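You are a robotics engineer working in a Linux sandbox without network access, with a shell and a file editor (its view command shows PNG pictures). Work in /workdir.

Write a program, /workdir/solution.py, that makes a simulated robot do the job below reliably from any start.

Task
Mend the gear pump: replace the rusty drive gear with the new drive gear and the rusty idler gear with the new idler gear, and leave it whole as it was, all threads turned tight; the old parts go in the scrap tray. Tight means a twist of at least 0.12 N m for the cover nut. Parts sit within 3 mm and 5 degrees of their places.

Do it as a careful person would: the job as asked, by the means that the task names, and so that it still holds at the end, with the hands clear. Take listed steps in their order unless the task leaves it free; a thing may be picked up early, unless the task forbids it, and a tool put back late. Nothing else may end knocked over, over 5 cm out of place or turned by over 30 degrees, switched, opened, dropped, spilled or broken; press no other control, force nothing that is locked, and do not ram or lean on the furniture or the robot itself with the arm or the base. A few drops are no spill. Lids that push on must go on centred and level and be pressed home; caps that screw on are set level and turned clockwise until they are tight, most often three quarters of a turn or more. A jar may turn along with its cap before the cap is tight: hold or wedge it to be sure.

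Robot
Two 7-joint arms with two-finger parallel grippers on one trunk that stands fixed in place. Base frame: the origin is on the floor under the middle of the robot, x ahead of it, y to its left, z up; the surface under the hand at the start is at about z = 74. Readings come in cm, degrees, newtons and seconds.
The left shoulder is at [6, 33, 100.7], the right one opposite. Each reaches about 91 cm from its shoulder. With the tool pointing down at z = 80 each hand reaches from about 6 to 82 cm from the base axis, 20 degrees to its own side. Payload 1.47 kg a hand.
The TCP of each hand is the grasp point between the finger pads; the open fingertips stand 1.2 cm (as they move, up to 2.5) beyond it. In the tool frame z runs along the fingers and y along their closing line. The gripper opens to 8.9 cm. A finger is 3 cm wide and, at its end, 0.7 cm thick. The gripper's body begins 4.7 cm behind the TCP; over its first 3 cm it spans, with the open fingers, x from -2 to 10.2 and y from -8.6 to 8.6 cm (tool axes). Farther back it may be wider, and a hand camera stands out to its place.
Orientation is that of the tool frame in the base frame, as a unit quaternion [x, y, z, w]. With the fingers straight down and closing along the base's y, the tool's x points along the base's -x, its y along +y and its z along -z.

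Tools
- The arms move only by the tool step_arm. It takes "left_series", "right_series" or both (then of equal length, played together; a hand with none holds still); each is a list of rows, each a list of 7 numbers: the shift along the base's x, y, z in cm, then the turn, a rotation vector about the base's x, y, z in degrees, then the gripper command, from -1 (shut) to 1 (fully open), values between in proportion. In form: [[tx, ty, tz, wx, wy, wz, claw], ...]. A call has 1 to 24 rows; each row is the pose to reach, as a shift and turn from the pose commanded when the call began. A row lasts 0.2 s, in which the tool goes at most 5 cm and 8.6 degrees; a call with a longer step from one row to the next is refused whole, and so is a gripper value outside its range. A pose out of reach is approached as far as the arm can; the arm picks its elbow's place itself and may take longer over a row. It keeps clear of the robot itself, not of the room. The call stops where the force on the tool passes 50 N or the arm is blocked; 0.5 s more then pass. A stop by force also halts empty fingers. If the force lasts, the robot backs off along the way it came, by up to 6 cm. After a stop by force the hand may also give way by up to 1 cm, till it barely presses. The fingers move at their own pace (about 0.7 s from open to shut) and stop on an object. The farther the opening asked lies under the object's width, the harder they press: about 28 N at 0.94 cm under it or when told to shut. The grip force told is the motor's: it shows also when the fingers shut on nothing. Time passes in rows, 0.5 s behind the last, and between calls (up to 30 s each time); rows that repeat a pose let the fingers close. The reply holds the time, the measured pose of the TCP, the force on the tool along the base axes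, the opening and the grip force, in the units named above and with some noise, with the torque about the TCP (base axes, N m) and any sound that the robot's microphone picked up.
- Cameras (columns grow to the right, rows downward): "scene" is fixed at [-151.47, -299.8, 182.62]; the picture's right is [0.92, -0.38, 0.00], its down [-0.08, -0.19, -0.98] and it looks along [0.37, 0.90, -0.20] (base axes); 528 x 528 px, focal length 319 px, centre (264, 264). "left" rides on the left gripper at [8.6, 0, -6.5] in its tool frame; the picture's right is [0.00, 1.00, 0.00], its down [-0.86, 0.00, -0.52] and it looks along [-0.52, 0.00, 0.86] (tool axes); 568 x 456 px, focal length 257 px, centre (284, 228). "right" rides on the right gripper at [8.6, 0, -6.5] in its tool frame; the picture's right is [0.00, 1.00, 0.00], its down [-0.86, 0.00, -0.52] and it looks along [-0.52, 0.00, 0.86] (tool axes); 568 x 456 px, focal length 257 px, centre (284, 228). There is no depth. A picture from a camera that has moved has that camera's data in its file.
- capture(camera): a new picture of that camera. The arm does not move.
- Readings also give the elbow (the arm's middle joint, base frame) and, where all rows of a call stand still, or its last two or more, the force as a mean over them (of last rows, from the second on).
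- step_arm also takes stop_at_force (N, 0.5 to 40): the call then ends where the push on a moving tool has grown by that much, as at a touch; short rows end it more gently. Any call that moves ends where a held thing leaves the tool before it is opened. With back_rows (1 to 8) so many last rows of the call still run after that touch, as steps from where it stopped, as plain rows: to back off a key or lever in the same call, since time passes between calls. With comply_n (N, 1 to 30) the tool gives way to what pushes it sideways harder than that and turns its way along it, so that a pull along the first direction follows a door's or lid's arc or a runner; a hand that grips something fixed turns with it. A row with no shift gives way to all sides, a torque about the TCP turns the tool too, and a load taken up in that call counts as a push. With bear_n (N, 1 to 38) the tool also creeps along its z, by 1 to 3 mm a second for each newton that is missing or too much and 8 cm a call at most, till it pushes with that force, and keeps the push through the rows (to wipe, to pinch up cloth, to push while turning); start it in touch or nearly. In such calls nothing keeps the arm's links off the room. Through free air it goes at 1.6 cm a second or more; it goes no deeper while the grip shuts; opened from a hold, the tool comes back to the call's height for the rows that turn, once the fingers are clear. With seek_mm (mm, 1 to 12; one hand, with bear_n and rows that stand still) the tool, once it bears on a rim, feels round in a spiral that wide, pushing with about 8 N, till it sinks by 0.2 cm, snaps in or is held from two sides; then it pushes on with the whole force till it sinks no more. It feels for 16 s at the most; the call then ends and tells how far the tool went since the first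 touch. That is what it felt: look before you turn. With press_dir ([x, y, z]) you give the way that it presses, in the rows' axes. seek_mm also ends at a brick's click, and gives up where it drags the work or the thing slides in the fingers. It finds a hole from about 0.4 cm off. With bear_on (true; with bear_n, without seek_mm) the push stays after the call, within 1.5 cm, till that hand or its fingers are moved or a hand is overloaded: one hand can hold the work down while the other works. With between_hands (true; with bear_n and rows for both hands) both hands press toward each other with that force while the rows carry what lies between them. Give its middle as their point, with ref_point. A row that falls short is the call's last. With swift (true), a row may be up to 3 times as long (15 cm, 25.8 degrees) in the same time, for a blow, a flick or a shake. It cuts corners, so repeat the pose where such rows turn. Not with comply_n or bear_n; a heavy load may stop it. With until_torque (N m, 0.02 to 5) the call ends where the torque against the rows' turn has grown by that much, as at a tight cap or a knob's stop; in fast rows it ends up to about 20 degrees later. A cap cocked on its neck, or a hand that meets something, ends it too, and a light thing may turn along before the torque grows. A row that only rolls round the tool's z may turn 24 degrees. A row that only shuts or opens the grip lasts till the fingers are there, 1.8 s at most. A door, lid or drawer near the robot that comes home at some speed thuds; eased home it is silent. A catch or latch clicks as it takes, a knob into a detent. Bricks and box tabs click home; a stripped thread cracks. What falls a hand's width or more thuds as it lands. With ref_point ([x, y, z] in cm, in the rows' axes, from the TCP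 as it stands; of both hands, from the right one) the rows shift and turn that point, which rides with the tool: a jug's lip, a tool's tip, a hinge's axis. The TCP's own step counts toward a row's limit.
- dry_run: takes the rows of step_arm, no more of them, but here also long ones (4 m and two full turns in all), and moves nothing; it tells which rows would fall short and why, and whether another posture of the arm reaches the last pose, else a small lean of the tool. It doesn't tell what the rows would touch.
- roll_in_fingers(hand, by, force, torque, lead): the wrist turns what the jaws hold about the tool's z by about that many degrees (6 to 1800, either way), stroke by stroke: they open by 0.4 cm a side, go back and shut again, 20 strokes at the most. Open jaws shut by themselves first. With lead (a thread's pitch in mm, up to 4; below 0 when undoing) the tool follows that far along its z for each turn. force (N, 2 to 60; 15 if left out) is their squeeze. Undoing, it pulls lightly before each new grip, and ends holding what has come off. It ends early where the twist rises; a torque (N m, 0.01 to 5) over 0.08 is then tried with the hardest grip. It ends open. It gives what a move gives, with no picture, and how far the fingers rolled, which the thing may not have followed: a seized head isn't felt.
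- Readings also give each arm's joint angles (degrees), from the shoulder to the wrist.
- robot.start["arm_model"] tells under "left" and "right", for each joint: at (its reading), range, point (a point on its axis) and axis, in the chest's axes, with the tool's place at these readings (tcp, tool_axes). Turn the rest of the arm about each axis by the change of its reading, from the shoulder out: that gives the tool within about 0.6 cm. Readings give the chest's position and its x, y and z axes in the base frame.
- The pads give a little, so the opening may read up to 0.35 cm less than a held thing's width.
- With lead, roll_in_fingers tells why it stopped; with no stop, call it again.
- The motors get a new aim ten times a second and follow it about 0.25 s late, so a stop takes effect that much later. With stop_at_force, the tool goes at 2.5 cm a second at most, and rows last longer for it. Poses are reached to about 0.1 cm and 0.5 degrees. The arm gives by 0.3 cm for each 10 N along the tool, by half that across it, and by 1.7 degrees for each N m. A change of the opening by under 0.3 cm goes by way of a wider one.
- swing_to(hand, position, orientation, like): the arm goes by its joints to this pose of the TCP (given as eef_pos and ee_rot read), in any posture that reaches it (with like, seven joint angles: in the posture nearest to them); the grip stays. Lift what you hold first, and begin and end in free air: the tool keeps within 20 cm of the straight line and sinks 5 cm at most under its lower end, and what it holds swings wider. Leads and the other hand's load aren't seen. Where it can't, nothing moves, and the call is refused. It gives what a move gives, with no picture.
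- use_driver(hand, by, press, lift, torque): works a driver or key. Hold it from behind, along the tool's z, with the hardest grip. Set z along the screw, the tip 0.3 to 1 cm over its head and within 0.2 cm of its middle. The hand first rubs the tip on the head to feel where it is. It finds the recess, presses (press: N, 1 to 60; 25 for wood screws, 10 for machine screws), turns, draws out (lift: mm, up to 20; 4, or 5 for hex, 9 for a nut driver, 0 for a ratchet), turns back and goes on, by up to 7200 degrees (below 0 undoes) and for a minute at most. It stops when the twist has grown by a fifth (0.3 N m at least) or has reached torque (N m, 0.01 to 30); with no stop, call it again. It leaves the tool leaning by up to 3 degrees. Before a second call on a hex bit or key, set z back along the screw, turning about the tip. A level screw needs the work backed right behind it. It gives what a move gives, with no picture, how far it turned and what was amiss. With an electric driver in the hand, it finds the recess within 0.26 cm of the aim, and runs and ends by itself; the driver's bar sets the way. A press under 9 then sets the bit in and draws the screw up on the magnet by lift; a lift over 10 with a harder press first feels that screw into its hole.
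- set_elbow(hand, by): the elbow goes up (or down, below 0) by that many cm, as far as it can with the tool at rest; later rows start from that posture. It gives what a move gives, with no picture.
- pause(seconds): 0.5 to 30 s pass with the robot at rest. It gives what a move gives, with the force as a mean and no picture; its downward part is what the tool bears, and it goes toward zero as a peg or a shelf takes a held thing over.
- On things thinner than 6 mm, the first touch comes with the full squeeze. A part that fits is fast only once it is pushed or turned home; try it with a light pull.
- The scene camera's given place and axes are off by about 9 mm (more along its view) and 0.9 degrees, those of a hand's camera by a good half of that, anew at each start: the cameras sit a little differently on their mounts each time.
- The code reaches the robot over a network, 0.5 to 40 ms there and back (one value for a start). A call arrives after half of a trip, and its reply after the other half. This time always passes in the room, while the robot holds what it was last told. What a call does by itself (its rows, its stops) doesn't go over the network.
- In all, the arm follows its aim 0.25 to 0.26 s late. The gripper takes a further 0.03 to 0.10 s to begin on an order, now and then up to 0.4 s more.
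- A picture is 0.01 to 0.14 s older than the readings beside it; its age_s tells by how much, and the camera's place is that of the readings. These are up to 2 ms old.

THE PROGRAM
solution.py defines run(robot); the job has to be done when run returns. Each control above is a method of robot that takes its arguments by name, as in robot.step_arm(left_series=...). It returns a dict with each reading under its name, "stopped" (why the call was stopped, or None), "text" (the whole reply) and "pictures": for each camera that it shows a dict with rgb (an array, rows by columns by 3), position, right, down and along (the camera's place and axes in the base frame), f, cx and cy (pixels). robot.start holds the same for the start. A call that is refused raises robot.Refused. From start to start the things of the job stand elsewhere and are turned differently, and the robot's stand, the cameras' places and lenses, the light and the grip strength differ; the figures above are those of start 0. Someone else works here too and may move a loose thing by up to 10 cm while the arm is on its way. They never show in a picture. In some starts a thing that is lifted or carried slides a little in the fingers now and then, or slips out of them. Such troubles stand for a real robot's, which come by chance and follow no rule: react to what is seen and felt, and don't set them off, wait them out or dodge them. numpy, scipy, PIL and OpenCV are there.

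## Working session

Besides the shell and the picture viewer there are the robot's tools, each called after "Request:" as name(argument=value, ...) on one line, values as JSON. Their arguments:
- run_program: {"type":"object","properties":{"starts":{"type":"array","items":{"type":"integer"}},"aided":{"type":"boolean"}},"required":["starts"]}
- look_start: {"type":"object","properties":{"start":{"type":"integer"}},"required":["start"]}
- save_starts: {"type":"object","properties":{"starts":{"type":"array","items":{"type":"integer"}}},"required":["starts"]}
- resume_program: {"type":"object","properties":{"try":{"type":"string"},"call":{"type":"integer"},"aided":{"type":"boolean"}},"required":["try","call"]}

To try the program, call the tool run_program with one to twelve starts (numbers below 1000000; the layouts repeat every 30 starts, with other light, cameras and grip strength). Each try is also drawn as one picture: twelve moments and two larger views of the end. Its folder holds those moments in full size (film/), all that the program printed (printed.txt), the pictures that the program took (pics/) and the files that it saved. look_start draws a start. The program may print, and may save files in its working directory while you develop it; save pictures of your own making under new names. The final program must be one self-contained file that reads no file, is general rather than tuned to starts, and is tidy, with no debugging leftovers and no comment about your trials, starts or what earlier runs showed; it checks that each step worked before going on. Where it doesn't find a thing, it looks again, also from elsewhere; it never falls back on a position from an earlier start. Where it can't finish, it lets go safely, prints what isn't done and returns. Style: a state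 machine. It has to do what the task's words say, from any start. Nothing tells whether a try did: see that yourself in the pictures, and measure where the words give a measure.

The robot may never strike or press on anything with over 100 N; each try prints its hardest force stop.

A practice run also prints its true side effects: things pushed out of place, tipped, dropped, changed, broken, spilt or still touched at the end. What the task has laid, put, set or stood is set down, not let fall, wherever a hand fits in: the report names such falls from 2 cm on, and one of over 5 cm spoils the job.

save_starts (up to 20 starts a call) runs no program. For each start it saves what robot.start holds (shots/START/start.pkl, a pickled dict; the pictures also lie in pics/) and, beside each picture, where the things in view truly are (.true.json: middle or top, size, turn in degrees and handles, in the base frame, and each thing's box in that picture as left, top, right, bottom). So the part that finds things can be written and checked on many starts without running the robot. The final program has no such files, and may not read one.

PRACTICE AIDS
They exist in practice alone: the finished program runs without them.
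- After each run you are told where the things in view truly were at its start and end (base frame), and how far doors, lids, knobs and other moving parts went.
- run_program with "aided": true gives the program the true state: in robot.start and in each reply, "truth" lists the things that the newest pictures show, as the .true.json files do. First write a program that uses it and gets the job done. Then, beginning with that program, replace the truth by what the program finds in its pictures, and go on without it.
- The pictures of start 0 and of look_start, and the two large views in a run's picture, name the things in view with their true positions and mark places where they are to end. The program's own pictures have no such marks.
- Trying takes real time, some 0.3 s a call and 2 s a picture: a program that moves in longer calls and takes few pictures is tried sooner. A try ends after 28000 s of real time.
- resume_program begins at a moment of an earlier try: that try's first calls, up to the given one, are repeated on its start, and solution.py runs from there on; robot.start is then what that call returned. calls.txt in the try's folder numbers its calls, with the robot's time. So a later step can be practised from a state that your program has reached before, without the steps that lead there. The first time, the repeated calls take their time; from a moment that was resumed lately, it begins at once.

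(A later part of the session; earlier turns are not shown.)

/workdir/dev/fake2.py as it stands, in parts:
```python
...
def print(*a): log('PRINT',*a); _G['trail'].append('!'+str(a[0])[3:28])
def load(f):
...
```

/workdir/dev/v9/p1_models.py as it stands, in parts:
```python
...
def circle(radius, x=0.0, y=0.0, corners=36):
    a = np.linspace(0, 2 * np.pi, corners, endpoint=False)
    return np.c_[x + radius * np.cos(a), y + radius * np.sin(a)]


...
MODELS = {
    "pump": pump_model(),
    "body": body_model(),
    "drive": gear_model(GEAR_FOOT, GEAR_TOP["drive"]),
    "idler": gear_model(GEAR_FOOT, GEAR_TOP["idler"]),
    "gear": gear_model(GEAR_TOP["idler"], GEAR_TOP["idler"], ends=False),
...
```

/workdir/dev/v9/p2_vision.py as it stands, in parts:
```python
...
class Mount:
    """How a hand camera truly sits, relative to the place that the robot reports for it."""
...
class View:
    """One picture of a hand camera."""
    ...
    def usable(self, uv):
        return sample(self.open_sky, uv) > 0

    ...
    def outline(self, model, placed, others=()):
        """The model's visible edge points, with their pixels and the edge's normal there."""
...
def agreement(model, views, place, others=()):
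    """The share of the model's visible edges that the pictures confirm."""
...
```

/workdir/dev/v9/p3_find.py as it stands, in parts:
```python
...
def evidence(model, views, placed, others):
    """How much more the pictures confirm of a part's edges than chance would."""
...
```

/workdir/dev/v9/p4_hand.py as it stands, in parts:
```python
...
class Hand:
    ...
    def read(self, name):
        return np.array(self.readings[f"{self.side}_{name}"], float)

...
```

```bash
cd /workdir/dev; cat dbg.py; cat lg.sh; cat t87.py; ls ../runs/038_start127 | head -30; ls ../runs/038_start127 | wc -l
```

```text
# ---- dev harness
import pickle as _pk, time as _tm, base64 as _b64, zlib as _zl, traceback as _tb, builtins as _bi, resource as _rs
np.set_printoptions(suppress=True,precision=2,linewidth=200)
_T0=_tm.time(); _LOG=open('log.txt','w'); _G={'calls':0,'time':0,'pics':0,'truth':None,'job':None}
def log(*a): _LOG.write(f"[{_G['calls']:3d} t{_G['time']:6.1f} r{_tm.time()-_T0:4.0f}] "+' '.join(map(str,a))+'\n'); _LOG.flush()
def print(*a): log('PRINT',*a); _bi.print(f"t{_G['time']}",*a)
def pv(P): return f"{P[:3,3]} {rotvec(P).round(1)}"
class _Proxy:
    def __init__(s,r): s._r=r; s.start=r.start; s.Refused=r.Refused
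    def __getattr__(s,n):
        f=getattr(s._r,n)
        def g(**k):
            if n=='step_arm' and len(k)==1 and globals().get('SLIP'):
                (key,rows),=k.items(); H=getattr(_G['job'],key[:-7])
                if H.part and _G.get('fresh') and len(rows)>2 and _G.get('state') in('set_aside','scrap','mount'):
                    _G['fresh']=False; rng=_G.setdefault('rng',np.random.default_rng(int(abs(s.start['left_eef_pos'][0])*100)+globals().get('SEED',0)))
                    if rng.random()<SLIP.get(H.part.kind,0) and _G.get('nslip',{}).get(id(H.part),0)<2:
                        _G.setdefault('nslip',{}); _G['nslip'][id(H.part)]=_G['nslip'].get(id(H.part),0)+1
                        at=min(int(rng.integers(0,len(rows))),21); rows=(rows+rows[-1:]*2)[:at+3]
                        rows=[r[:6]+[-1 if i<at else 2*(H.grip.width+1.0)/8.9-1] for i,r in enumerate(rows)]
                        log('INJECT',H.part.name,'row',at,'of',len(k[key])); f(**{key:rows}); _G['calls']+=2
                        r=f(**{key:[[0,0,0,0,0,0,-1]]*2}); r['stopped']='injected'; _G['time']=r['time']; return r
            try: r=f(**k)
            except s.Refused as e:
                log('REFUSED',n,e); raise
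            finally: _G['calls']+=1
            if n=='dry_run':
                if 'every row is in reach' not in r: log('   dry',str(r)[:160])
                return r
            _G['time']=r.get('time',_G['time'])
            if n=='capture':
                _G['truth']=r.get('truth'); return r
            side=k.get('hand') or ('left' if 'left_series' in k else 'right' if 'right_series' in k else None)
            if side:
                o={a:b for a,b in k.items() if 'series' not in a and a not in('hand','like','position','orientation')}
                snd=[f'{a}={b}' for a,b in r.items() if 'sound' in a or 'heard' in a]
                log(f"   {n[:5]} {side[0]} n{len(k.get(side+'_series',[]))}",o or '',np.array(r[side+'_eef_pos']),'F',r.get(side+'_mean force',r[side+'_contact_force']),'T',r[side+'_wrist_torque'],'op',r[side+'_opening'],r[side+'_gripper_force'],'j',np.round(r[side+'_joint angles']).astype(int).tolist(),(r['stopped'] or '').replace('the force on the tool changed by as much as was asked; the commanded pose now','FORCE;')[:150],*snd)
            if 'seek_mm' in k: log('   TEXT',r['text'][:400].replace('\n',' | '))
            return r
        return g
def _wrap(cls,name,after):
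    f=getattr(cls,name)
    def g(s,*a,**k):
        r=f(s,*a,**k); after(s,r,*a,**k); return r
    g.__name__=name; setattr(cls,name,g)
_look=Hand.look
def _look2(s):
    v=_look(s); _G['pics']+=1; v.n=_G['pics']; j=_G['job']
    pic={'rgb':v.rgb,'f':v.focal,'cx':v.centre[0]+.5,'cy':v.centre[1]+.5,'position':v.reported[:3,3],'right':v.reported[:3,0],'down':v.reported[:3,1],'along':v.reported[:3,2]}
    _pk.dump({'pic':pic,'cam':s.side,'opening':v.opening,'truth':_G['truth'],'mount':s.mount.error,'pump':j.scene.pump,'fixtures':dict(j.scene.fixtures),'level':j.scene.level,'parts':[(p.name,p.kind,p.where,p.pose) for p in j.scene.parts]},open(f"v{v.n:03d}.pkl",'wb'))
    log('  LOOK',v.n,s.side,'aim-tool',difference(s.aim,s.tool)); return v
Hand.look=_look2
def _truth(name):
    return ' | '.join(f"{t['centre']} y{t['yaw']} t{t['tilt']}" for t in (_G['truth'] or []) if t['name']==name)
_bf=best_fit
def best_fit(model,views,starts,slack,others=(),held=False):
    t=_tm.time(); r=_bf(model,views,starts,slack,others,held); part=_G['job'].part
    P=views[0].tool@r[0] if held else r[0]; c=(model.corners[:,2].min()+model.corners[:,2].max())/2
    log('  REFIT',part.name,'held' if held else 'seated' if slack is SEATED else '','score %.2f'%r[1],'change',(r[0]-starts[0])[:3,3],rotvec(r[0]@inv(starts[0])).round(1),'mid',apply(P,[0,0,c]),'y%.1f t%.1f'%(heading(P[:3,0]),angle_between(P[:3,2],Z)),'TRUE',_truth(part.name),'%.1fs'%(_tm.time()-t))
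    return r
_wrap(Repair,'load_has_slid',lambda s,r,h: r and log('  SLID'))
_wrap(Repair,'tray_has_moved',lambda s,r,h: log('  TRAY moved',r,pv(s.scene.fixtures['tray']),'TRUE',_truth('scrap tray')))
_wrap(Repair,'examine',lambda s,r,spot,rad,w: log('  EXAMINE',spot,rad,r,[(p.name,p.where) for p in w]))
_wrap(Repair,'reach_for',lambda s,r,part,*a: log('  GRIP',r[0].side,'width',r[1].width,'mounts',r[1].mounts,'lean in part %.0f'%angle_between(r[1].tool[:3,2],-Z),'twist,lean',*np.round([(t:=r[0].twist_and_lean(r[0].aim))[0],np.linalg.norm(t[1])]),'gaps',s.scene.gaps(hand_points(r[1].clear),[part.pose@r[1].tool]).min().round(2)))
_wrap(Repair,'carry_over',lambda s,r,h,pl: log('  PLACE',r[:3,3],'tilt %.0f'%angle_between(r[:3,2],Z),'twist,lean',*np.round([(t:=h.twist_and_lean(h.aim))[0],np.linalg.norm(t[1])]),'cam %.1f'%h.aim[2,0]))
_wrap(Hand,'take',lambda *a: _G.update(fresh=True))
def _wrapf(name,fmt):
    f=globals()[name]
    def g(*a,**k):
        t=_tm.time(); r=f(*a,**k); log('  '+name.upper(),fmt(r,*a),'%.1fs'%(_tm.time()-t)); return r
    globals()[name]=g
_wrapf('calibrate',lambda r,views,p:f"{pv(r[0])} score {r[1]:.2f} mount {pv(views[0].mount.error)}")
_wrapf('find_fixture',lambda r,name,*a:f"{name} {pv(r[0])} {r[1]:.2f}")
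_wrapf('strangers',lambda r,*a:[p[:2].tolist() for p in r])
_wrapf('find_gear',lambda r,*a:f"{r[0]} {r[1][:3,3]} axis {r[1][:3,2]} {r[2]:.2f} TRUE {_truth(_G['job'].part.name if _G['job'].jobs else 'new '+r[0]+' gear')}")
for _n in ('find_flat','find_nut','find_cocked'): _wrapf(_n,lambda r,*a:f"{pv(r[0])} {r[1]:.2f} TRUE {_truth(_G['job'].part.name)}")
_wrapf('colour_fits',lambda r,v,p,*a:f'{p.name} {r}')
_wrapf('find_pump',lambda r,*a:[(p[:2,3].round(1).tolist(),round(s,2)) for p,s in r])
def _dump(j,name):
    sc=j.scene; ix=lambda p: None if p is None else sc.parts.index(p)
    if j.jobs is None: return
    d={'state':name,'pump':sc.pump,'fixtures':sc.fixtures,'bare':np.minimum(sc.bare*10,255).astype(np.uint8),'parts':[{k:v for k,v in vars(p).items() if k!='model'} for p in sc.parts],'jobs':[(ix(p),g) for p,g in j.jobs],'pics':_G['pics'],'calls':_G['calls'],
       'hands':[{'error':h.mount.error,'aim':h.aim,'asked':h.asked,'part':ix(h.part),'grip':tuple(h.grip) if h.grip else None,'parked':h.parked,'deliveries':h.deliveries} for h in j.hands],'readings':{k:v for k,v in j.left.readings.items() if k not in('pictures','truth','text')}}
    open(f"s{_G['calls']:04d}_{name}.b64",'w').write(_b64.b64encode(_zl.compress(_pk.dumps(d))).decode())
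def _restore(robot,blob):
    d=_pk.loads(_zl.decompress(_b64.b64decode(blob))); j=Repair.__new__(Repair); j.robot=robot; j.scene=sc=Scene(); j.views=[]; j.setbacks=0; j.skipped=[]; j.dice=np.random.default_rng(0)
    rd=d['readings']; j.hands=j.left,j.right=[Hand(robot,s,rd) for s in('left','right')]
    sc.set_pump(d['pump']); sc.fixtures=d['fixtures']; sc.bare=np.pad(d['bare']/10,((0,0),(0,len(BENCH_Y)-d['bare'].shape[1]))); sc.inland=inland(sc.bare)
    for p,v in zip(sc.parts,d['parts']):
        vars(p).update({k:x for k,x in v.items() if k in('pose','where','seat','fumbles')})
        if p in sc.new and p.where=='bench': p.where='loose'
    j.jobs=[(sc.parts[i],g) for i,g in d['jobs']]; _G['pics']=d['pics']; _G['calls']=d['calls']
    for h,v in zip(j.hands,d['hands']):
        h.mount.error=v['error']; h.mount.known=True; h.aim=v['aim']; h.asked=v['asked']; h.parked=v['parked']; h.settled=False; h.deliveries=v.get('deliveries',1)
        h.part=None if v['part'] is None else sc.parts[v['part']]; h.grip=Grip(*v['grip']) if v['grip'] else None
    return j,d['state']
def _state(name):
    f=getattr(Repair,name)
    def g(s):
        _G['state']=name
        if name!='choose':
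            log('STATE',name,s.part.name if s.jobs else '','rss',_rs.getrusage(_rs.RUSAGE_SELF).ru_maxrss>>10); _dump(s,name)
            if _tm.time()-_T0>globals().get('LIMIT',4000): log('TIME LIMIT'); return None
            if globals().get('STOP') and STOP(s,name): return None
        try: return f(s)
        except Trouble: raise
        except Exception: log(_tb.format_exc()); raise
    g.__name__=name; setattr(Repair,name,g)
for _n in 'find_pump calibrate survey hunt choose pick_up drag set_aside scrap mount unscrew tighten hand_over let_go recover inspect finish give_up'.split():
    if hasattr(Repair,_n): _state(_n)
def run(robot):
    robot=_Proxy(robot)
    if globals().get('BLOB'):
        def far(b):
            r=_pk.loads(_zl.decompress(_b64.b64decode(b)))['readings']
            return sum(np.linalg.norm(np.subtract(r[s+'_eef_pos'],robot.start[s+'_eef_pos'])) for s in('left','right'))
        j,st=_restore(robot,min(BLOB.split(),key=far))
    else: j,st=Repair(robot),'find_pump'
    _G['job']=j
    if globals().get('SCRIPT'): return SCRIPT(j)
    j.run(getattr(j,st))
#!/bin/bash
# lg.sh run from_call to_call [width]
awk -v a=$2 -v b=$3 '{s=substr($0,2); n=s+0; if ($0 !~ /^\[/ || (n>=a && n<=b)) print}' /workdir/runs/$1/log.txt | sed -e 's/; the commanded pose is now the measured one//; s/stop_at_force/saf/' | cut -c1-${4:-220}
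exec(open('/workdir/dev/fake2.py').read())
j,st=load('/workdir/runs/038_start127/s0328_mount.b64'); sc=j.scene; h=j.left; p=j.part
P=_bi.print
P(pv(p.pose),h.grip.pinch,pv(sc.pump))
tool=p.seat@inv(p.pose); shape=h.shape(None); body=hand_points(h.grip.clear)
hover=lifted(tool,sc.rise_to_cruise(shape,tool))
P('strain',h.strain(tool,hover),h.twist_and_lean(tool),h.spare_reach(tool),h.spare_reach(hover))
names=['bench','body']+list(sc.fixtures)+[q.name for q in sc.placed()]
for hh in (0.1,3,6): P(hh,dict(zip(names,sc.gaps(body,[lifted(tool,hh)]).round(2))))
P(dict(zip(names,sc.gaps(body,[hover]).round(2))))
for k,v in sc.fixtures.items(): P(k,pv(v))
calls.txt
film
film.png
log.txt
pics
printed.txt
s0071_unscrew.b64
s0097_set_aside.b64
s0105_unscrew.b64
s0130_set_aside.b64
s0139_pick_up.b64
s0145_set_aside.b64
s0153_pick_up.b64
s0159_set_aside.b64
s0167_pick_up.b64
s0173_scrap.b64
s0183_pick_up.b64
s0189_scrap.b64
s0200_pick_up.b64
s0208_mount.b64
s0218_pick_up.b64
s0226_set_aside.b64
s0234_hunt.b64
s0246_pick_up.b64
s0256_mount.b64
s0272_recover.b64
s0273_mount.b64
s0278_recover.b64
s0279_set_aside.b64
s0287_hunt.b64
141
```

```bash
cd /workdir/dev; cat p1_models.py
```

```text
# -------------------------------------------------------------- part models

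def circle(radius, x=0.0, y=0.0, corners=36):
    a = np.linspace(0, 2 * np.pi, corners, endpoint=False)
    return np.c_[x + radius * np.cos(a), y + radius * np.sin(a)]


def rectangle(x0, x1, y0, y1):
    return np.array([[x0, y0], [x1, y0], [x1, y1], [x0, y1]], float)


def hull(*outlines):
    return cv2.convexHull(np.vstack(outlines).astype(np.float32))[:, 0].astype(float)


def outward(outline):
    side = np.roll(outline, -1, 0) - outline
    return unit(np.c_[side[:, 1], -side[:, 0]])


def resample(outline, spacing):
    """Evenly spaced points along a closed outline, with its direction at each."""
    loop = np.vstack([outline, outline[:1]])
    run = np.r_[0, np.cumsum(np.linalg.norm(np.diff(loop, axis=0), axis=1))]
    count = max(8, round(run[-1] / spacing))
    at = (np.arange(count) + 0.5) * run[-1] / count

    def along(s):
        return np.c_[np.interp(s % run[-1], run, loop[:, 0]), np.interp(s % run[-1], run, loop[:, 1])]

    chord = along(at + 0.07) - along(at - 0.07)
    straight = np.linalg.norm(chord, axis=1) > 0.125
    return along(at)[straight], unit(chord)[straight]


class Prism:
    """An outline with holes, drawn out along z. Height zero makes it a painted mark."""
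    CELL = 0.02

    def __init__(self, outline, z0, z1, holes=(), spacing=0.25, creased=False, rims=(0, 1)):
        self.outline, self.z0, self.z1, self.creased, self.spacing = outline, z0, z1, creased, spacing
        self.normals = outward(outline)
        self.envelope = cv2.approxPolyDP(hull(outline).astype(np.float32), 0.04, True)[:, 0].astype(float)
        self.facets = outward(self.envelope)
        rims = [(resample(o, spacing), z) for o in (outline, *holes) for z in {(z0, z1)[k] for k in rims}]
        self.points = np.vstack([np.c_[p, np.full(len(p), z)] for (p, _), z in rims])
        self.tangents = np.vstack([np.c_[t, np.zeros(len(t))] for (_, t), _ in rims])
        self.corner = outline.min(0) - 0.1
        size = np.ceil((outline.max(0) + 0.1 - self.corner) / self.CELL).astype(int)
        filled = np.zeros(size[::-1], np.uint8)
        for shape, value in [(outline, 1)] + [(h, 0) for h in holes]:
            cv2.fillPoly(filled, [np.round((shape - self.corner) / self.CELL).astype(np.int32)], value)
        self.solid = cv2.erode(filled, np.ones((5, 5), np.uint8)) > 0

    @property
    def corners(self):
        return np.array([(x, y, z) for x, y in self.envelope for z in (self.z0, self.z1)])

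    def distance(self, points):
        """About how far points lie outside the prism's envelope."""
        aside = (points[:, :2] @ self.facets.T - (self.facets * self.envelope).sum(1)).max(1)
        above = np.maximum(self.z0 - points[:, 2], points[:, 2] - self.z1)
        return np.hypot(aside.clip(0), above.clip(0)) + np.maximum(aside, above).clip(None, 0)

    def edges(self, eye):
        facing = np.einsum("ij,ij->i", self.normals, eye[:2] - self.outline) > 0
        upright = self.outline if self.creased else self.outline[facing != np.roll(facing, 1)]
        levels = np.arange(self.z0 + 0.15, self.z1 - 0.1, max(self.spacing, 0.25))
        sides = np.c_[np.repeat(upright, len(levels), 0), np.tile(levels, len(upright))]
        return np.vstack([self.points, sides]), np.vstack([self.tangents, np.tile(Z, (len(sides), 1))])

    def hides(self, points, eye):
        hidden = np.zeros(len(points), bool)
        if self.z1 - self.z0 < 0.08:
            return hidden
        ray = eye - points
        ray[np.abs(ray) < 1e-6] = 1e-6
        low = np.r_[self.corner, self.z0 + 0.03]
        high = np.r_[self.outline.max(0), self.z1 - 0.03]
        a, b = (low - points) / ray, (high - points) / ray
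        enter = np.minimum(a, b).max(1).clip(0, None)
        leave = np.maximum(a, b).min(1).clip(None, 1)
        k = np.flatnonzero(enter < leave)
        steps = enter[k, None] + (leave - enter)[k, None] * np.linspace(0.0, 1.0, 24)
        cells = ((points[k, None, :2] + steps[..., None] * ray[k, None, :2] - self.corner) / self.CELL + 0.5)
        cells = cells.astype(int).clip(0, np.array(self.solid.shape[::-1]) - 1)
        hidden[k] = self.solid[cells[..., 1], cells[..., 0]].any(1)
        return hidden


class Model:
    """A rigid part made of prisms. Screens hide edges but show none of their own.

    With elbow_room, edges of different prisms that look closer than so many pixels are left out.
    The hands keep clear of its solids, by an extra margin where its pose is only roughly known.
    """

    def __init__(self, prisms, screens=(), elbow_room=0.0, solids=(), margin=0.0):
        self.prisms, self.screens, self.elbow_room, self.margin = list(prisms), list(screens), elbow_room, margin
        self.solids = list(solids) or [p for p in self.prisms + self.screens if p.z1 > p.z0]
        self.corners = np.vstack([p.corners for p in self.solids])

    def gap(self, points, limit):
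        """How near the points come to the part, if that is less than the limit."""
        reach = limit + self.margin
        near = points[((points > self.corners.min(0) - reach) & (points < self.corners.max(0) + reach)).all(1)]
        return min([reach] + [p.distance(near).min() for p in self.solids if len(near)]) - self.margin

    def hides(self, points, eye):
        return np.any([p.hides(points, eye) for p in self.prisms + self.screens], axis=0)

    def edges(self, eye, focal):
        parts = [p.edges(eye) for p in self.prisms]
        points, tangents = map(np.vstack, zip(*parts))
        seen = ~self.hides(points, eye)
        if self.elbow_room:
            owner = np.concatenate([np.full(len(p), k) for k, (p, _) in enumerate(parts)])[seen]
            rays, runs = unit(points[seen] - eye), tangents[seen]
            gaps = focal * (rays[:, None] - rays[None])
            aside = np.abs(np.einsum("ijk,ik->ij", gaps, unit(np.cross(rays, runs))))
            near = (aside < self.elbow_room) & (np.linalg.norm(gaps, axis=2) < 2 * self.elbow_room)
            seen[seen] = ~(near & (owner[:, None] != owner[None])).any(1)
        return points[seen], tangents[seen]


STUD_Y, BORE_Y = 5.8, 1.8
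DECK_Z, STUD_Z = 6.5, 10.3
PLATE_H, COVER_H, NUT_H = 0.8, 1.6, 1.5
LID_Z = DECK_Z + PLATE_H + COVER_H
NUT_FLATS, PITCH = 1.7, 0.15
SHAFT_R, TEETH_R, TEETH_H, JOURNAL = 0.7, 2.05, 2.0, 2.9
FLANGE_W = 5.6
TRAY_H, TRAY_FLOOR = 3.45, 0.4


def flange(grown=0.0):
    """The outline that the pump's body, wear plate and cover share."""
    return hull(*(circle(r + grown, 0, s * y, 72)
                  for r, y in ((FLANGE_W / 2, BORE_Y), (1.3, STUD_Y)) for s in (1, -1)))


FLANGE = flange()
HEXAGON = circle(NUT_FLATS / np.sqrt(3), corners=6)
STUD_HOLES = [circle(0.63, 0, s * STUD_Y) for s in (1, -1)]
BORES = [circle(0.83, 0, s * BORE_Y) for s in (1, -1)]
TOOTH = [(1.42, 0.19), (1.62, 0.21), (1.80, 0.19), (1.94, 0.14), (TEETH_R, 0.08)]
TEETH = np.array([(rot(Z * 30 * k) @ [np.sqrt(r * r - w * w), w, 0])[:2] for k in range(12)
                  for r, w in [(r, -w) for r, w in TOOTH] + TOOTH[::-1]])


def gear_model(foot, top, ends=True):
    """The origin is the middle of the teeth; z runs to the end that is up in the pump."""
    shafts = [Prism(circle(SHAFT_R), z0, z1, spacing=0.2, rims=rims)
              for z0, z1, rims in ((0.1 - foot, -TEETH_H / 2, [1]), (TEETH_H / 2, top - 0.1, [0]))]
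    tips = [Prism(circle(SHAFT_R - 0.05), z, z, spacing=0.2) for z in (0.05 - foot, top - 0.05) if ends]
    return Model([Prism(TEETH, -TEETH_H / 2, TEETH_H / 2, spacing=0.2), *shafts, *tips])


def pump_model():
    """The closed pump. The origin is on the bench, and y runs from the idler to the drive gear."""
    marks = [circle(0.48, x, y) for x in (-4.1, 4.1) for y in (-7.59, 7.59)]
    marks += [circle(0.76, -4.01, 2.07), rectangle(-4.73, -3.48, 3.13, 6.6)]
    return Model([Prism(rectangle(-4.92, 4.92, -8.46, 8.46), 0, 0, spacing=0.5),
                  Prism(rectangle(-5, 5, -8.49, 8.49), 0.92, 0.92, spacing=0.7),
                  *(Prism(m, 1.02, 1.02, spacing=0.3) for m in marks),
                  Prism(FLANGE, 1.0, 1.0, spacing=0.5),
                  Prism(flange(-0.04), LID_Z - 0.09, LID_Z - 0.09, spacing=0.4),
                  Prism(circle(1.02, 0, BORE_Y), LID_Z + 0.5, LID_Z + 0.5)],
                 [Prism(rectangle(-4.92, 4.92, -8.46, 8.46), 0, 0.92), Prism(flange(-0.03), 1.0, LID_Z - 0.1),
                  Prism(rectangle(-4.2, 4.2, -1.1, 1.1), 4.3, 6.45),
                  Prism(circle(0.8, 0, BORE_Y), LID_Z, LID_Z + 2.3),
                  *(Prism(circle(1.1, 0, s * STUD_Y), LID_Z, LID_Z + NUT_H) for s in (1, -1))], elbow_room=3.0)


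def body_model():
    """The pump without its loose parts."""
    pockets = [circle(2.2, 0, s * BORE_Y) for s in (1, -1)]
    return Model([Prism(FLANGE, DECK_Z - TEETH_H, DECK_Z, pockets)],
                 [Prism(FLANGE, 1.0, DECK_Z - TEETH_H), Prism(rectangle(-5, 5, -8.5, 8.5), 0, 1.0),
                  Prism(rectangle(-4.2, 4.2, -1.1, 1.1), 4.3, 6.45),
                  *(Prism(circle(0.5, 0, s * STUD_Y), DECK_Z, STUD_Z) for s in (1, -1))])


def leaflet_model():
    """The leaflet's board, with x running up from the middle of its lower edge."""
    panels = [rectangle(x0, x1, y, y + 10.1) for x0, x1 in ((0.85, 14.0), (14.0, 27.3))
              for y in (-20.2, -10.1, 0.0, 10.1)]
    marks = panels[::2] + [rectangle(4.0, 9.3, -19.8, -10.7), rectangle(0.1, 29.7, -21, 21)]
    return Model([Prism(m, 0, 0, spacing=0.8) for m in marks],
                 solids=[Prism(marks[-1], -5, 0), Prism(rectangle(2.5, 20, -21, 21), -17.5, -5)], margin=0.8)


def tray_model():
    rim = hull(*(circle(1.0, x, y) for x in (-5.45, 5.45) for y in (-7.9, 7.9)))
    walls = [rectangle(x, x + 0.4, -9, 9) for x in (-6.5, 6.1)] + [rectangle(-6.5, 6.5, y, y + 0.4) for y in (-9, 8.6)]
    return Model([Prism(rim, TRAY_H, TRAY_H, spacing=0.5), Prism(rim, 0, 0, spacing=1.0)],
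                 [Prism(w, 0, TRAY_H - 0.05) for w in walls] + [Prism(rim, 0, TRAY_FLOOR)], margin=0.1)


GEAR_TOP = {"drive": 5.6, "idler": 2.9}
GEAR_FOOT = TEETH_H / 2 + JOURNAL
MODELS = {
    "pump": pump_model(),
    "body": body_model(),
    "drive": gear_model(GEAR_FOOT, GEAR_TOP["drive"]),
    "idler": gear_model(GEAR_FOOT, GEAR_TOP["idler"]),
    "gear": gear_model(GEAR_TOP["idler"], GEAR_TOP["idler"], ends=False),
    "tray": tray_model(),
    "rack": Model([Prism(rectangle(-2.8, 2.8, -11.35, 11.35), 0, 3.5,
                         [circle(0.8, 0, y) for y in (-8.25, -2.75, 2.75, 8.25)], spacing=0.6, creased=True)],
                  [Prism(rectangle(-1.2, 1.2, -13.7, 13.7), 0, 0.5)], margin=0.1),
    "leaflet": leaflet_model(),
    "nut": Model([Prism(0.976 * HEXAGON, 0.035, NUT_H - 0.035, [circle(0.53)], spacing=0.15, creased=True)],
                 solids=[Prism(HEXAGON, 0, NUT_H)]),
    "plate": Model([Prism(FLANGE, 0, PLATE_H, STUD_HOLES + BORES)]),
    "cover": Model([Prism(FLANGE, 0, COVER_H, STUD_HOLES),
                    Prism(circle(1.05, 0, BORE_Y), COVER_H + 0.5, COVER_H + 0.5, spacing=0.15),
                    Prism(circle(1.03, 0, -BORE_Y), COVER_H + 0.1, COVER_H + 0.1),
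                    *(Prism(bore, 0, 0, spacing=0.15) for bore in BORES)]),
}
```

```bash
cd /workdir/dev; cat fake2.py; ls ../runs/038_start127 | grep -v '^v' | tr '\n' ' '; cat > t88.py <<'E'
import pickle,glob,numpy as np
from scipy.spatial.transform import Rotation as R
np.set_printoptions(suppress=True,precision=2,linewidth=200)
import sys
for run in sys.argv[1:]:
    last=None
    for f in sorted(glob.glob(f'/workdir/runs/{run}/v*.pkl')):
        d=pickle.load(open(f,'rb'))
        L=d['fixtures'].get('leaflet')
        if L is not None and (last is None or not np.allclose(L,last)):
            print(run,f[-8:],L[:3,3],R.from_matrix(L[:3,:3]).as_rotvec(degrees=True)); last=L
E
python3 t88.py $(cd ../runs; ls -d 03[0-9]_* 02[5-9]_*)
```

```text
"""Offline planner Monte Carlo from saved states: parts are dropped at random poses; vision is replaced by a simple truth."""
import sys,pickle,os,time,glob
os.makedirs('/tmp/fk',exist_ok=True); os.chdir('/tmp/fk')
src=open(os.environ.get('SRC','/workdir/solution.py')).read(); exec(compile(src,'/workdir/solution.py','exec'))
_pk.dump=lambda *a:None; _dump=lambda *a:None
class Done(BaseException): pass
class Fake:
    class Refused(Exception): pass
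    def __init__(s,rd):
        s.start=rd; s.t=0
        s.P={h:pose(rd[h+'_eef_pos'],Rotation.from_quat(rd[h+'_ee_rot']).as_matrix()) for h in('left','right')}
        s.op={h:rd[h+'_opening'] for h in s.P}
    def reply(s,stopped=None,fz=0):
        r={'stopped':stopped,'time':round(s.t,1),'chest position':s.start['chest position']}
        for h,P in s.P.items():
            r.update({h+'_eef_pos':P[:3,3].tolist(),h+'_ee_rot':Rotation.from_matrix(P[:3,:3]).as_quat().tolist(),h+'_opening':s.op[h],h+'_contact_force':[0,0,fz],h+'_wrist_torque':[0,0,0.3],h+'_gripper_force':0,h+'_joint angles':[0]*7})
        return r
    def pause(s,seconds): s.t+=seconds; return s.reply()
    def swing_to(s,hand,position,orientation,like): s.t+=3.5; s.P[hand]=pose(position,Rotation.from_quat(orientation).as_matrix()); return s.reply()
    def dry_run(s,**k):
        (n,rows),=k.items(); h=n[:-7]; H=getattr(_G['job'],h)
        return 'every row is in reach' if all(H.spare_reach(nudged(s.P[h],np.array(r[:6])))>0 for r in rows) else 'short'
    def step_arm(s,stop_at_force=None,until_torque=None,bear_n=None,press_dir=None,**k):
        (n,rows),=k.items(); h=n[:-7]; P0=s.P[h]; j=_G['job']; H=getattr(j,h); assert len(rows)<=24
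        for r in rows:
            Q=nudged(P0,np.array(r[:6])); d=rotvec(Q@inv(s.P[h])); a=np.linalg.norm(d); s.t+=0.2
            roll=a>1 and abs(unit(d)@Q[:3,2])>0.9995
            if np.linalg.norm((Q-s.P[h])[:3,3])>5 or a>(24 if roll else 8.6): raise s.Refused(f'step {a} {(Q-s.P[h])[:3,3]}')
            if stop_at_force and H.part and Q[2,3]<s.P[h][2,3]-1e-6 and stop_at_force!=8:
                p=H.part; W=Q@p.pose
                g=apply(W,p.model.corners)[:,2].min()-j.scene.level-0.4*(_G['state']=='scrap')
                if g<0: s.P[h]=lifted(Q,-g); s.t+=.5; return s.reply('touch')
            if stop_at_force==3 and _G['state']=='drag': return s.reply('touch')
            s.P[h]=Q; want=(r[6]+1)/2*8.9
            if want<0.8 and _G['state']!='drag': want=H.grip.width if H.part else _G['width']
            s.op[h]=want
        s.t+=.5
        return s.reply()
def settled(part,P,level):
    m=part.model; spot=np.r_[P[:2,3],level]; z=P[:3,2]; t=angle_between(z,Z)
    if part.kind=='nut':
        mid=np.r_[apply(P,Z*.75)[:2],level]
        R=swing(z,Z*np.sign(z[2]))@P[:3,:3] if abs(z[2])>.7 else rot(Z*heading(z))@rot(Y*90)@rot(Z*30)
        if abs(z[2])>.7: R=rot(Z*heading(R[:,0]))
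        return resting(m,R,mid-R[:,2]*.75*(1,1,0))
    if part.is_flat: return resting(m,rot(Z*heading(P[:3,0])),spot)
    if t<8: return resting(m,swing(z,Z)@P[:3,:3],spot)
    return resting(m,swing(z,rot(Z*heading(z))@rot(Y*(90 if t>80 else 65))@Z)@P[:3,:3],spot)
def hunt(s):
    p=s.part; p.pose=settled(p,p.pose,s.scene.level); p.where=s.scene.whereabouts(p); _G['trail'].append(f'hunt{(p.middle-s.scene.pump[:3,3])[:2].round().astype(int).tolist()}')
    if s.left.parked: s.go(s.left,s.left.posed(np.r_[p.middle[:2],s.scene.level+17],0))
    return s.choose
def mount(s):
    h,p=s.holder,s.part; s.carry_over(h,lambda:[(0.0,seat) for seat in s.scene.seats(p)]); raise Done
_take=Hand.take
def take(s,part,grip,lying): _G['width']=grip.width; _G['trail'].append(f'take{grip.width}{s.side[0]}'); _take(s,part,grip,lying)
Hand.take=take; Repair.hunt=hunt; Repair.mount=mount; _state('hunt'); _state('mount')
Repair.sight=lambda *a:None; Repair.load_has_slid=lambda *a:False; Repair.tray_has_moved=lambda *a:False; Hand.look=lambda s:None
def print(*a): log('PRINT',*a); _G['trail'].append('!'+str(a[0])[3:28])
def load(f):
    blob=open(f).read(); d=_pk.loads(_zl.decompress(_b64.b64decode(blob)))
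    j,st=_restore(_Proxy(Fake(d['readings'])),blob); _G['job']=j; _G['trail']=[]
    for h in j.hands: h.aim=h.tool
    run=os.path.dirname(f); c='/tmp/fk/bare_'+os.path.basename(run)+'.npy'
    if not os.path.exists(c):
        vs=[]
        for k in range(1,11):
            v=pickle.load(open(f'{run}/v{k:03d}.pkl','rb')); vs.append(View(v['pic'],getattr(j,v['cam']).mount,v['opening']))
        np.save(c,bare_bench(vs,j.scene.level))
    j.scene.bare=np.load(c); j.scene.inland=inland(j.scene.bare)
    return j,st
def play(j,st):
    n=len(j.jobs); ch=Repair.choose
    def choose(s):
        if s.part.where==s.goal: raise Done
        return ch(s)
    choose.__name__='choose'; j.choose=choose.__get__(j)
    try: j.run(getattr(j,st)); return False
    except Done: return True
def states(pattern,name,goal):
    out={}
    for r in sorted(glob.glob('/workdir/runs/0[12][6-9]_start*')+glob.glob('/workdir/runs/023_start*'),reverse=True):
        for f in sorted(glob.glob(r+'/s*_'+pattern+'.b64')):
            try: d=_pk.loads(_zl.decompress(_b64.b64decode(open(f).read())))
            except Exception: continue
            if d['jobs'] and d['parts'][d['jobs'][0][0]]['name']==name and d['jobs'][0][1]==goal:
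                out.setdefault(int(r.split('start')[1])%30,f); break
    return out
calls.txt film film.png log.txt pics printed.txt s0071_unscrew.b64 s0097_set_aside.b64 s0105_unscrew.b64 s0130_set_aside.b64 s0139_pick_up.b64 s0145_set_aside.b64 s0153_pick_up.b64 s0159_set_aside.b64 s0167_pick_up.b64 s0173_scrap.b64 s0183_pick_up.b64 s0189_scrap.b64 s0200_pick_up.b64 s0208_mount.b64 s0218_pick_up.b64 s0226_set_aside.b64 s0234_hunt.b64 s0246_pick_up.b64 s0256_mount.b64 s0272_recover.b64 s0273_mount.b64 s0278_recover.b64 s0279_set_aside.b64 s0287_hunt.b64 s0299_pick_up.b64 s0309_mount.b64 s0320_pick_up.b64 s0328_mount.b64 s0328_recover.b64 s0329_mount.b64 s0329_recover.b64 s0330_set_aside.b64 s0339_hunt.b64 s0351_pick_up.b64 s0359_mount.b64 s0359_recover.b64 s0360_mount.b64 s0360_recover.b64 s0361_set_aside.b64 s0369_hunt.b64 s0381_pick_up.b64 s0389_recover.b64 s0390_hunt.b64 s0402_pick_up.b64 s0410_mount.b64 s0410_recover.b64 s0411_mount.b64 s0411_recover.b64 s0412_set_aside.b64 s0420_hunt.b64 s0433_pick_up.b64 s0442_mount.b64 s0442_recover.b64 s0443_mount.b64 s0443_recover.b64 s0444_set_aside.b64 s0452_hunt.b64 s0464_pick_up.b64 s0472_mount.b64 s0472_recover.b64 s0473_finish.b64 s0473_mount.b64 s0473_recover.b64 s0474_set_aside.b64 solution.py 025_start24 v021.pkl [71.81  4.18 74.15] [  5.08 -62.85   8.3 ]
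026_start100 v011.pkl [68.06 -6.85 74.03] [ 10.68 -62.36  17.41]
026_start101 v011.pkl [76.95  6.3  74.08] [  6.33 -62.78  10.32]
026_start102 v011.pkl [74.33 11.27 74.1 ] [ -0.25 -63.    -0.4 ]
026_start103 v011.pkl [61.89  3.4  74.04] [  5.24 -62.85   8.51]
026_start103 v025.pkl [61.84  3.43 74.05] [  5.39 -62.83   8.75]
026_start103 v029.pkl [61.95  3.44 74.05] [  5.41 -62.83   8.8 ]
026_start103 v051.pkl [61.88  3.33 74.05] [  5.45 -62.83   8.83]
026_start104 v011.pkl [73.39  4.26 74.07] [ -3.69 -62.92  -6.04]
026_start105 v011.pkl [78.76 14.47 74.08] [  3.53 -62.93   5.76]
026_start106 v011.pkl [64.52 10.37 74.22] [ -1.35 -62.98  -2.24]
026_start107 v011.pkl [81.79 14.21 74.04] [  4.61 -62.88   7.48]
028_start108 v011.pkl [63.15 15.33 74.11] [ -1.94 -62.97  -3.16]
028_start108 v036.pkl [62.99 15.46 74.1 ] [ -1.94 -62.97  -3.16]
028_start115 v011.pkl [73.22 -3.55 74.09] [ -1.72 -62.98  -2.82]
029_start108 v045.pkl [62.99 15.46 74.1 ] [ -1.94 -62.97  -3.16]
030_start108 v045.pkl [62.99 15.46 74.1 ] [ -1.94 -62.97  -3.16]
031_start108 v045.pkl [62.99 15.46 74.1 ] [ -1.94 -62.97  -3.16]
031_start108 v049.pkl [63.02 15.5  74.11] [ -1.97 -62.96  -3.21]
031_start108 v052.pkl [63.   15.49 74.12] [ -1.93 -62.96  -3.15]
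031_start108 v056.pkl [62.98 15.49 74.12] [ -1.95 -62.96  -3.2 ]
031_start108 v061.pkl [63.01 15.56 74.13] [ -1.95 -62.96  -3.19]
031_start108 v065.pkl [63.06 15.55 74.14] [ -1.76 -62.95  -2.85]
031_start108 v068.pkl [63.01 15.59 74.14] [ -1.94 -62.95  -3.14]
031_start108 v072.pkl [63.06 15.56 74.16] [ -1.76 -62.95  -2.86]
031_start108 v075.pkl [62.98 15.58 74.16] [ -1.94 -62.94  -3.15]
031_start108 v079.pkl [63.04 15.56 74.16] [ -1.77 -62.93  -2.85]
031_start108 v082.pkl [62.96 15.6  74.16] [ -1.93 -62.93  -3.15]
031_start108 v087.pkl [63.03 15.55 74.16] [ -1.83 -62.92  -2.97]
032_start116 v011.pkl [78.56  5.87 74.14] [  0.53 -63.     0.87]
032_start116 v038.pkl [78.73  5.89 74.14] [  0.81 -63.     1.33]
032_start116 v054.pkl [78.65  6.   74.15] [  0.66 -63.     1.08]
032_start117 v011.pkl [82.4   5.01 74.11] [  3.72 -62.93   6.08]
032_start117 v021.pkl [82.44  5.03 74.11] [  3.87 -62.92   6.34]
032_start117 v027.pkl [82.37  5.03 74.11] [  4.01 -62.91   6.58]
032_start117 v031.pkl [82.35  5.   74.11] [  3.97 -62.91   6.51]
032_start118 v011.pkl [ 57.47 -11.38  74.18] [  3.36 -62.93   5.5 ]
032_start118 v023.pkl [ 57.36 -11.41  74.18] [  3.26 -62.93   5.37]
032_start118 v029.pkl [ 57.39 -11.37  74.18] [  3.19 -62.93   5.23]
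032_start118 v032.pkl [ 57.36 -11.4   74.18] [  3.34 -62.92   5.49]
032_start118 v047.pkl [ 57.39 -11.38  74.18] [  3.2  -62.92   5.25]
032_start118 v053.pkl [ 57.39 -11.35  74.19] [  3.18 -62.92   5.26]
032_start118 v056.pkl [ 57.33 -11.38  74.18] [  3.29 -62.9    5.42]
032_start118 v060.pkl [ 57.4  -11.46  74.19] [  3.23 -62.9    5.39]
032_start118 v082.pkl [ 57.56 -11.36  74.2 ] [  3.05 -62.91   5.1 ]
032_start118 v091.pkl [ 57.38 -11.42  74.22] [  3.2 -62.9   5.3]
032_start118 v106.pkl [ 57.37 -11.36  74.21] [  3.17 -62.9    5.24]
032_start118 v109.pkl [ 57.34 -11.39  74.21] [  3.26 -62.89   5.43]
032_start118 v112.pkl [ 57.45 -11.37  74.22] [  3.21 -62.89   5.32]
032_start118 v124.pkl [ 57.38 -11.41  74.22] [  3.33 -62.87   5.51]
032_start118 v145.pkl [ 57.35 -11.35  74.23] [  3.24 -62.87   5.42]
032_start118 v148.pkl [ 57.36 -11.49  74.23] [  3.2  -62.87   5.34]
032_start118 v151.pkl [ 57.49 -11.42  74.23] [  3.16 -62.87   5.26]
032_start118 v163.pkl [ 57.41 -11.4   74.24] [  3.14 -62.86   5.21]
032_start118 v178.pkl [ 57.4  -11.36  74.26] [  3.08 -62.86   5.12]
032_start118 v181.pkl [ 57.34 -11.44  74.28] [  3.25 -62.86   5.44]
032_start118 v191.pkl [ 57.42 -11.39  74.29] [  3.32 -62.83   5.61]
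032_start118 v206.pkl [ 57.39 -11.31  74.31] [  3.21 -62.82   5.41]
032_start118 v209.pkl [ 57.38 -11.47  74.31] [  3.18 -62.81   5.38]
032_start118 v218.pkl [ 57.38 -11.41  74.33] [  3.18 -62.8    5.36]
032_start118 v236.pkl [ 57.34 -11.38  74.3 ] [  3.18 -62.79   5.29]
032_start118 v240.pkl [ 57.34 -11.42  74.29] [  3.17 -62.77   5.32]
032_start118 v249.pkl [ 57.36 -11.42  74.29] [  3.3  -62.76   5.5 ]
032_start118 v264.pkl [ 57.37 -11.38  74.32] [  3.09 -62.75   5.19]
032_start118 v267.pkl [ 57.32 -11.39  74.32] [  3.25 -62.74   5.47]
032_start118 v270.pkl [ 57.31 -11.4   74.32] [  3.15 -62.75   5.29]
032_start118 v282.pkl [ 57.35 -11.4   74.32] [  3.24 -62.73   5.46]
032_start118 v297.pkl [ 57.34 -11.42  74.33] [  3.16 -62.72   5.29]
032_start118 v301.pkl [ 57.27 -11.41  74.32] [  3.3  -62.7    5.47]
032_start118 v304.pkl [ 57.33 -11.42  74.31] [  3.29 -62.7    5.44]
032_start118 v325.pkl [ 57.34 -11.37  74.32] [  3.18 -62.7    5.25]
032_start118 v328.pkl [ 57.37 -11.47  74.32] [  3.23 -62.69   5.36]
032_start118 v335.pkl [ 57.32 -11.43  74.35] [  3.24 -62.68   5.37]
032_start118 v339.pkl [ 57.3  -11.4   74.37] [  3.23 -62.66   5.41]
032_start118 v342.pkl [ 57.35 -11.43  74.38] [  3.32 -62.64   5.52]
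032_start118 v360.pkl [ 57.27 -11.42  74.39] [  3.2  -62.64   5.38]
032_start118 v364.pkl [ 57.26 -11.39  74.37] [  3.3  -62.63   5.48]
032_start118 v368.pkl [ 57.3  -11.31  74.37] [  3.13 -62.63   5.2 ]
032_start118 v371.pkl [ 57.35 -11.41  74.38] [  3.32 -62.6    5.51]
032_start118 v386.pkl [ 57.3  -11.36  74.38] [  3.28 -62.59   5.42]
032_start119 v011.pkl [73.01 11.19 74.16] [  1.55 -62.99   2.52]
032_start119 v059.pkl [73.06 11.19 74.17] [  1.61 -62.99   2.61]
032_start119 v063.pkl [73.14 11.27 74.17] [  1.63 -62.98   2.63]
032_start120 v011.pkl [72.27  2.3  74.09] [  0.25 -63.     0.42]
032_start120 v027.pkl [72.69  2.34 74.09] [  0.   -63.     0.01]
032_start120 v035.pkl [72.85  2.4  74.09] [  0.05 -62.99   0.08]
032_start120 v041.pkl [72.98  2.39 74.1 ] [ -0.04 -62.99  -0.05]
032_start120 v044.pkl [72.59  2.16 74.11] [  0.04 -62.99   0.08]
032_start120 v060.pkl [72.83  2.15 74.09] [ -0.04 -62.96  -0.09]
032_start120 v072.pkl [72.74  2.15 74.08] [ -0.05 -62.96  -0.14]
032_start120 v081.pkl [72.85  2.11 74.08] [  0.11 -62.95   0.13]
032_start120 v093.pkl [72.76  2.17 74.08] [ -0.05 -62.95  -0.16]
032_start120 v102.pkl [72.88  2.12 74.08] [  0.19 -62.95   0.18]
032_start120 v114.pkl [72.81  2.18 74.08] [  0.12 -62.95   0.06]
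032_start120 v118.pkl [72.77  2.23 74.08] [  0.11 -62.94   0.07]
032_start120 v122.pkl [72.75  2.2  74.08] [  0.   -62.94  -0.1 ]
032_start120 v125.pkl [72.7   2.16 74.09] [  0.07 -62.93   0.  ]
032_start120 v128.pkl [72.93  2.1  74.09] [  0.2  -62.93   0.22]
032_start120 v140.pkl [72.76  2.16 74.09] [  0.08 -62.93   0.03]
032_start120 v146.pkl [72.77  2.14 74.1 ] [  0.1  -62.93   0.05]
032_start120 v155.pkl [72.79  2.13 74.1 ] [  0.09 -62.92   0.05]
032_start120 v167.pkl [72.67  2.21 74.09] [  0.04 -62.92  -0.05]
032_start120 v171.pkl [72.76  2.21 74.09] [ -0.1  -62.92  -0.31]
032_start120 v175.pkl [72.83  2.14 74.09] [  0.06 -62.91  -0.04]
032_start120 v178.pkl [72.85  2.16 74.08] [  0.2  -62.91   0.18]
032_start120 v190.pkl [72.85  2.19 74.07] [  0.14 -62.9    0.05]
032_start120 v194.pkl [72.74  2.27 74.07] [  0.16 -62.9    0.13]
032_start120 v198.pkl [72.78  2.3  74.08] [  0.08 -62.89  -0.  ]
032_start120 v204.pkl [72.75  2.4  74.08] [  0.06 -62.9   -0.04]
032_start120 v216.pkl [72.76  2.38 74.09] [  0.  -62.9  -0.1]
032_start120 v220.pkl [72.89  2.42 74.11] [ -0.36 -62.9   -0.73]
032_start120 v224.pkl [72.8   2.44 74.11] [ -0.21 -62.9   -0.51]
032_start120 v228.pkl [72.72  2.42 74.13] [  0.06 -62.91  -0.05]
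032_start120 v231.pkl [72.83  2.41 74.13] [  0.03 -62.9   -0.1 ]
032_start120 v243.pkl [72.67  2.38 74.13] [  0.06 -62.9   -0.07]
032_start120 v247.pkl [72.7   2.39 74.13] [  0.13 -62.9    0.05]
032_start120 v250.pkl [72.99  2.43 74.13] [ -0.12 -62.88  -0.35]
032_start120 v262.pkl [72.84  2.41 74.13] [ -0.04 -62.88  -0.24]
032_start121 v011.pkl [84.56 10.94 74.14] [  1.26 -62.99   2.07]
032_start121 v025.pkl [84.62 10.89 74.13] [  1.41 -62.99   2.28]
032_start121 v033.pkl [84.51 10.89 74.12] [  1.32 -62.98   2.13]
032_start122 v011.pkl [69.43  0.09 74.14] [  0.1  -63.     0.15]
032_start122 v060.pkl [69.38  0.06 74.15] [  0.34 -62.99   0.52]
032_start123 v011.pkl [70.79  8.22 74.06] [ -3.54 -62.93  -5.78]
032_start123 v021.pkl [70.82  8.29 74.07] [ -3.35 -62.94  -5.48]
032_start123 v026.pkl [70.88  8.32 74.08] [ -3.31 -62.94  -5.39]
032_start123 v030.pkl [70.97  8.36 74.08] [ -3.57 -62.93  -5.8 ]
032_start123 v037.pkl [70.88  8.35 74.08] [ -3.4  -62.93  -5.5 ]
032_start123 v042.pkl [70.79  8.38 74.09] [ -3.37 -62.93  -5.42]
032_start123 v047.pkl [70.96  8.34 74.09] [ -3.53 -62.92  -5.7 ]
032_start123 v052.pkl [70.88  8.35 74.09] [ -3.46 -62.91  -5.57]
033_start123 v021.pkl [70.82  8.29 74.07] [ -3.35 -62.94  -5.48]
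034_start123 v021.pkl [70.82  8.29 74.07] [ -3.35 -62.94  -5.48]
035_start123 v021.pkl [70.82  8.29 74.07] [ -3.35 -62.94  -5.48]
036_start123 v021.pkl [70.82  8.29 74.07] [ -3.35 -62.94  -5.48]
037_start123 v021.pkl [70.82  8.29 74.07] [ -3.35 -62.94  -5.48]
038_start124 v011.pkl [67.43  0.68 74.06] [ -1.61 -62.98  -2.63]
038_start125 v011.pkl [72.8   3.67 74.09] [ -2.29 -62.97  -3.75]
038_start126 v011.pkl [66.52  7.02 74.18] [  7.35 -62.7   12.01]
038_start127 v011.pkl [71.11 -7.18 74.09] [  3.49 -62.93   5.7 ]
038_start127 v035.pkl [ 68.22 -20.25  74.09] [ 17.08 -61.36  27.89]
038_start128 v011.pkl [75.27 13.32 74.08] [ -0.88 -62.99  -1.47]
038_start129 v011.pkl [74.01  7.54 74.1 ] [ -2.57 -62.96  -4.21]
038_start130 v011.pkl [68.09 -6.97 74.07] [ 10.65 -62.37  17.4 ]
038_start131 v011.pkl [76.84  6.37 74.11] [  6.24 -62.78  10.19]
```

```bash
cd /workdir/dev; cat tv.py | head -40; cat > t89.py <<'E'
import pickle,sys,os
os.makedirs('/tmp/fk',exist_ok=True); os.chdir('/tmp/fk')
src=''.join(open('/workdir/dev/'+f).read() for f in 'p0_head.py p1_models.py p2_vision.py p3_find.py p4_hand.py p5_scene.py p6_job.py'.split()); exec(src)
np.set_printoptions(suppress=True,precision=2,linewidth=200)
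def lv(run,k):
    d=pickle.load(open(f'/workdir/runs/{run}/v{k:03d}.pkl','rb')); m=Mount(); m.error=d['mount']; m.known=True
    v=View(d['pic'],m,d['opening']); v.d=d; return v
def draw(v,items):
    im=v.rgb.copy()
    for model,P,c in items:
        _,uv,_=v.outline(model,P)
        for u in uv[v.usable(uv)]: cv2.circle(im,tuple(int(round(x)) for x in u),1,c,-1)
    return im
if __name__=='__main__':
    run='038_start127'; vs=[lv(run,k) for k in (32,33,34)]; old=vs[0].d['fixtures']['leaflet']; new=lv(run,35).d['fixtures']['leaflet']
    M=MODELS['leaflet']
    for P in (old,new):
        print(agreement(M,vs,lambda v:P),[ (int(v.usable(v.outline(M,P)[1]).sum()),len(v.outline(M,P)[1])) for v in vs], evidence(M,vs,P,()))
    ims=[draw(v,[(M,old,(0,255,0)),(M,new,(255,0,0))]) for v in vs]
    cv2.imwrite('/tmp/fk/a.png',np.hstack(ims)[...,::-1])
E
python3 t89.py
```

```text
import pickle,glob,os,json,time,sys
D=os.path.dirname(os.path.abspath(__file__))
for f in ['p0_head.py','p1_models.py','p2_vision.py','p3_find.py']:
    if os.path.exists(D+'/'+f): exec(compile(open(D+'/'+f).read(),f,'exec'))
np.set_printoptions(suppress=True,precision=3,linewidth=160)
def lv(f,mount):
    s=pickle.load(open(f,'rb'))
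    v=View(s['pic'],mount,s['opening'] if 'opening' in s else s['last'][s['cam']+'_opening']); v.name=f.split('/')[-1][:-4]; v.truth=s.get('truth'); v.hand=s['cam']
    return v
def draw(v,items=(),sc=2,crop=None,mask=True,text=''):
    im=cv2.resize(v.rgb[:,:,::-1],None,fx=sc,fy=sc,interpolation=cv2.INTER_CUBIC)
    if mask:
        cs,_=cv2.findContours(cv2.resize(v.open_sky,None,fx=sc,fy=sc,interpolation=cv2.INTER_NEAREST),cv2.RETR_LIST,cv2.CHAIN_APPROX_NONE)
        cv2.drawContours(im,cs,-1,(255,0,255),1)
    c=None
    for m,P in items:
        _,uv,n=v.outline(m,P)
        if not len(uv): continue
        off,q=v.nearest_edges(uv,n,2.0)
        c=(uv.min(0)+uv.max(0))/2
        for p,o,qq in zip(uv,off,q):
            cv2.circle(im,tuple(np.round((p+0.5)*sc-0.5).astype(int).clip(-9999,9999).tolist()),1,(0,255,0) if qq>0.3 and abs(o)<1 else (0,0,255),-1)
    if crop and c is not None: im=cv2.getRectSubPix(im,(int(crop*sc),int(crop*sc)),tuple(map(float,c.clip(0,[567,455])*sc)))
    cv2.putText(im,getattr(v,'name','')+' '+text,(5,18),0,0.6,(0,255,255),2)
    return im
def sheet(ims,cols,out='/workdir/v/a.png'):
    H=max(i.shape[0] for i in ims);W=max(i.shape[1] for i in ims)
    ims=[cv2.copyMakeBorder(i,0,H-i.shape[0],0,W-i.shape[1],0) for i in ims]
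    while len(ims)%cols: ims.append(ims[0]*0)
    cv2.imwrite(out,np.vstack([np.hstack(ims[i:i+cols]) for i in range(0,len(ims),cols)]))
def pv(P): return np.r_[P[:3,3],rotvec(P)]
def load(s,names=None):
    cal=pickle.load(open(D+'/cal.pkl','rb')); M={}
    for side in 'LR':
        M[side]=Mount(); M[side].error=cal[s,side]; M[side].known=True
    V={}
    for f in sorted(glob.glob(f'{D}/../runs/008_start{s}/*[0-9].pkl')):
        n=f.split('/')[-1][:-4]
        if names and n not in names: continue
        V[n]=lv(f,M[pickle.load(open(f,'rb'))['cam'][0].upper()])
0.47616726169992163 [(25, 273), (42, 304), (258, 441)] 132.19350692472884
0.5601918009147615 [(24, 262), (0, 213), (232, 441)] 124.00455679916053
```

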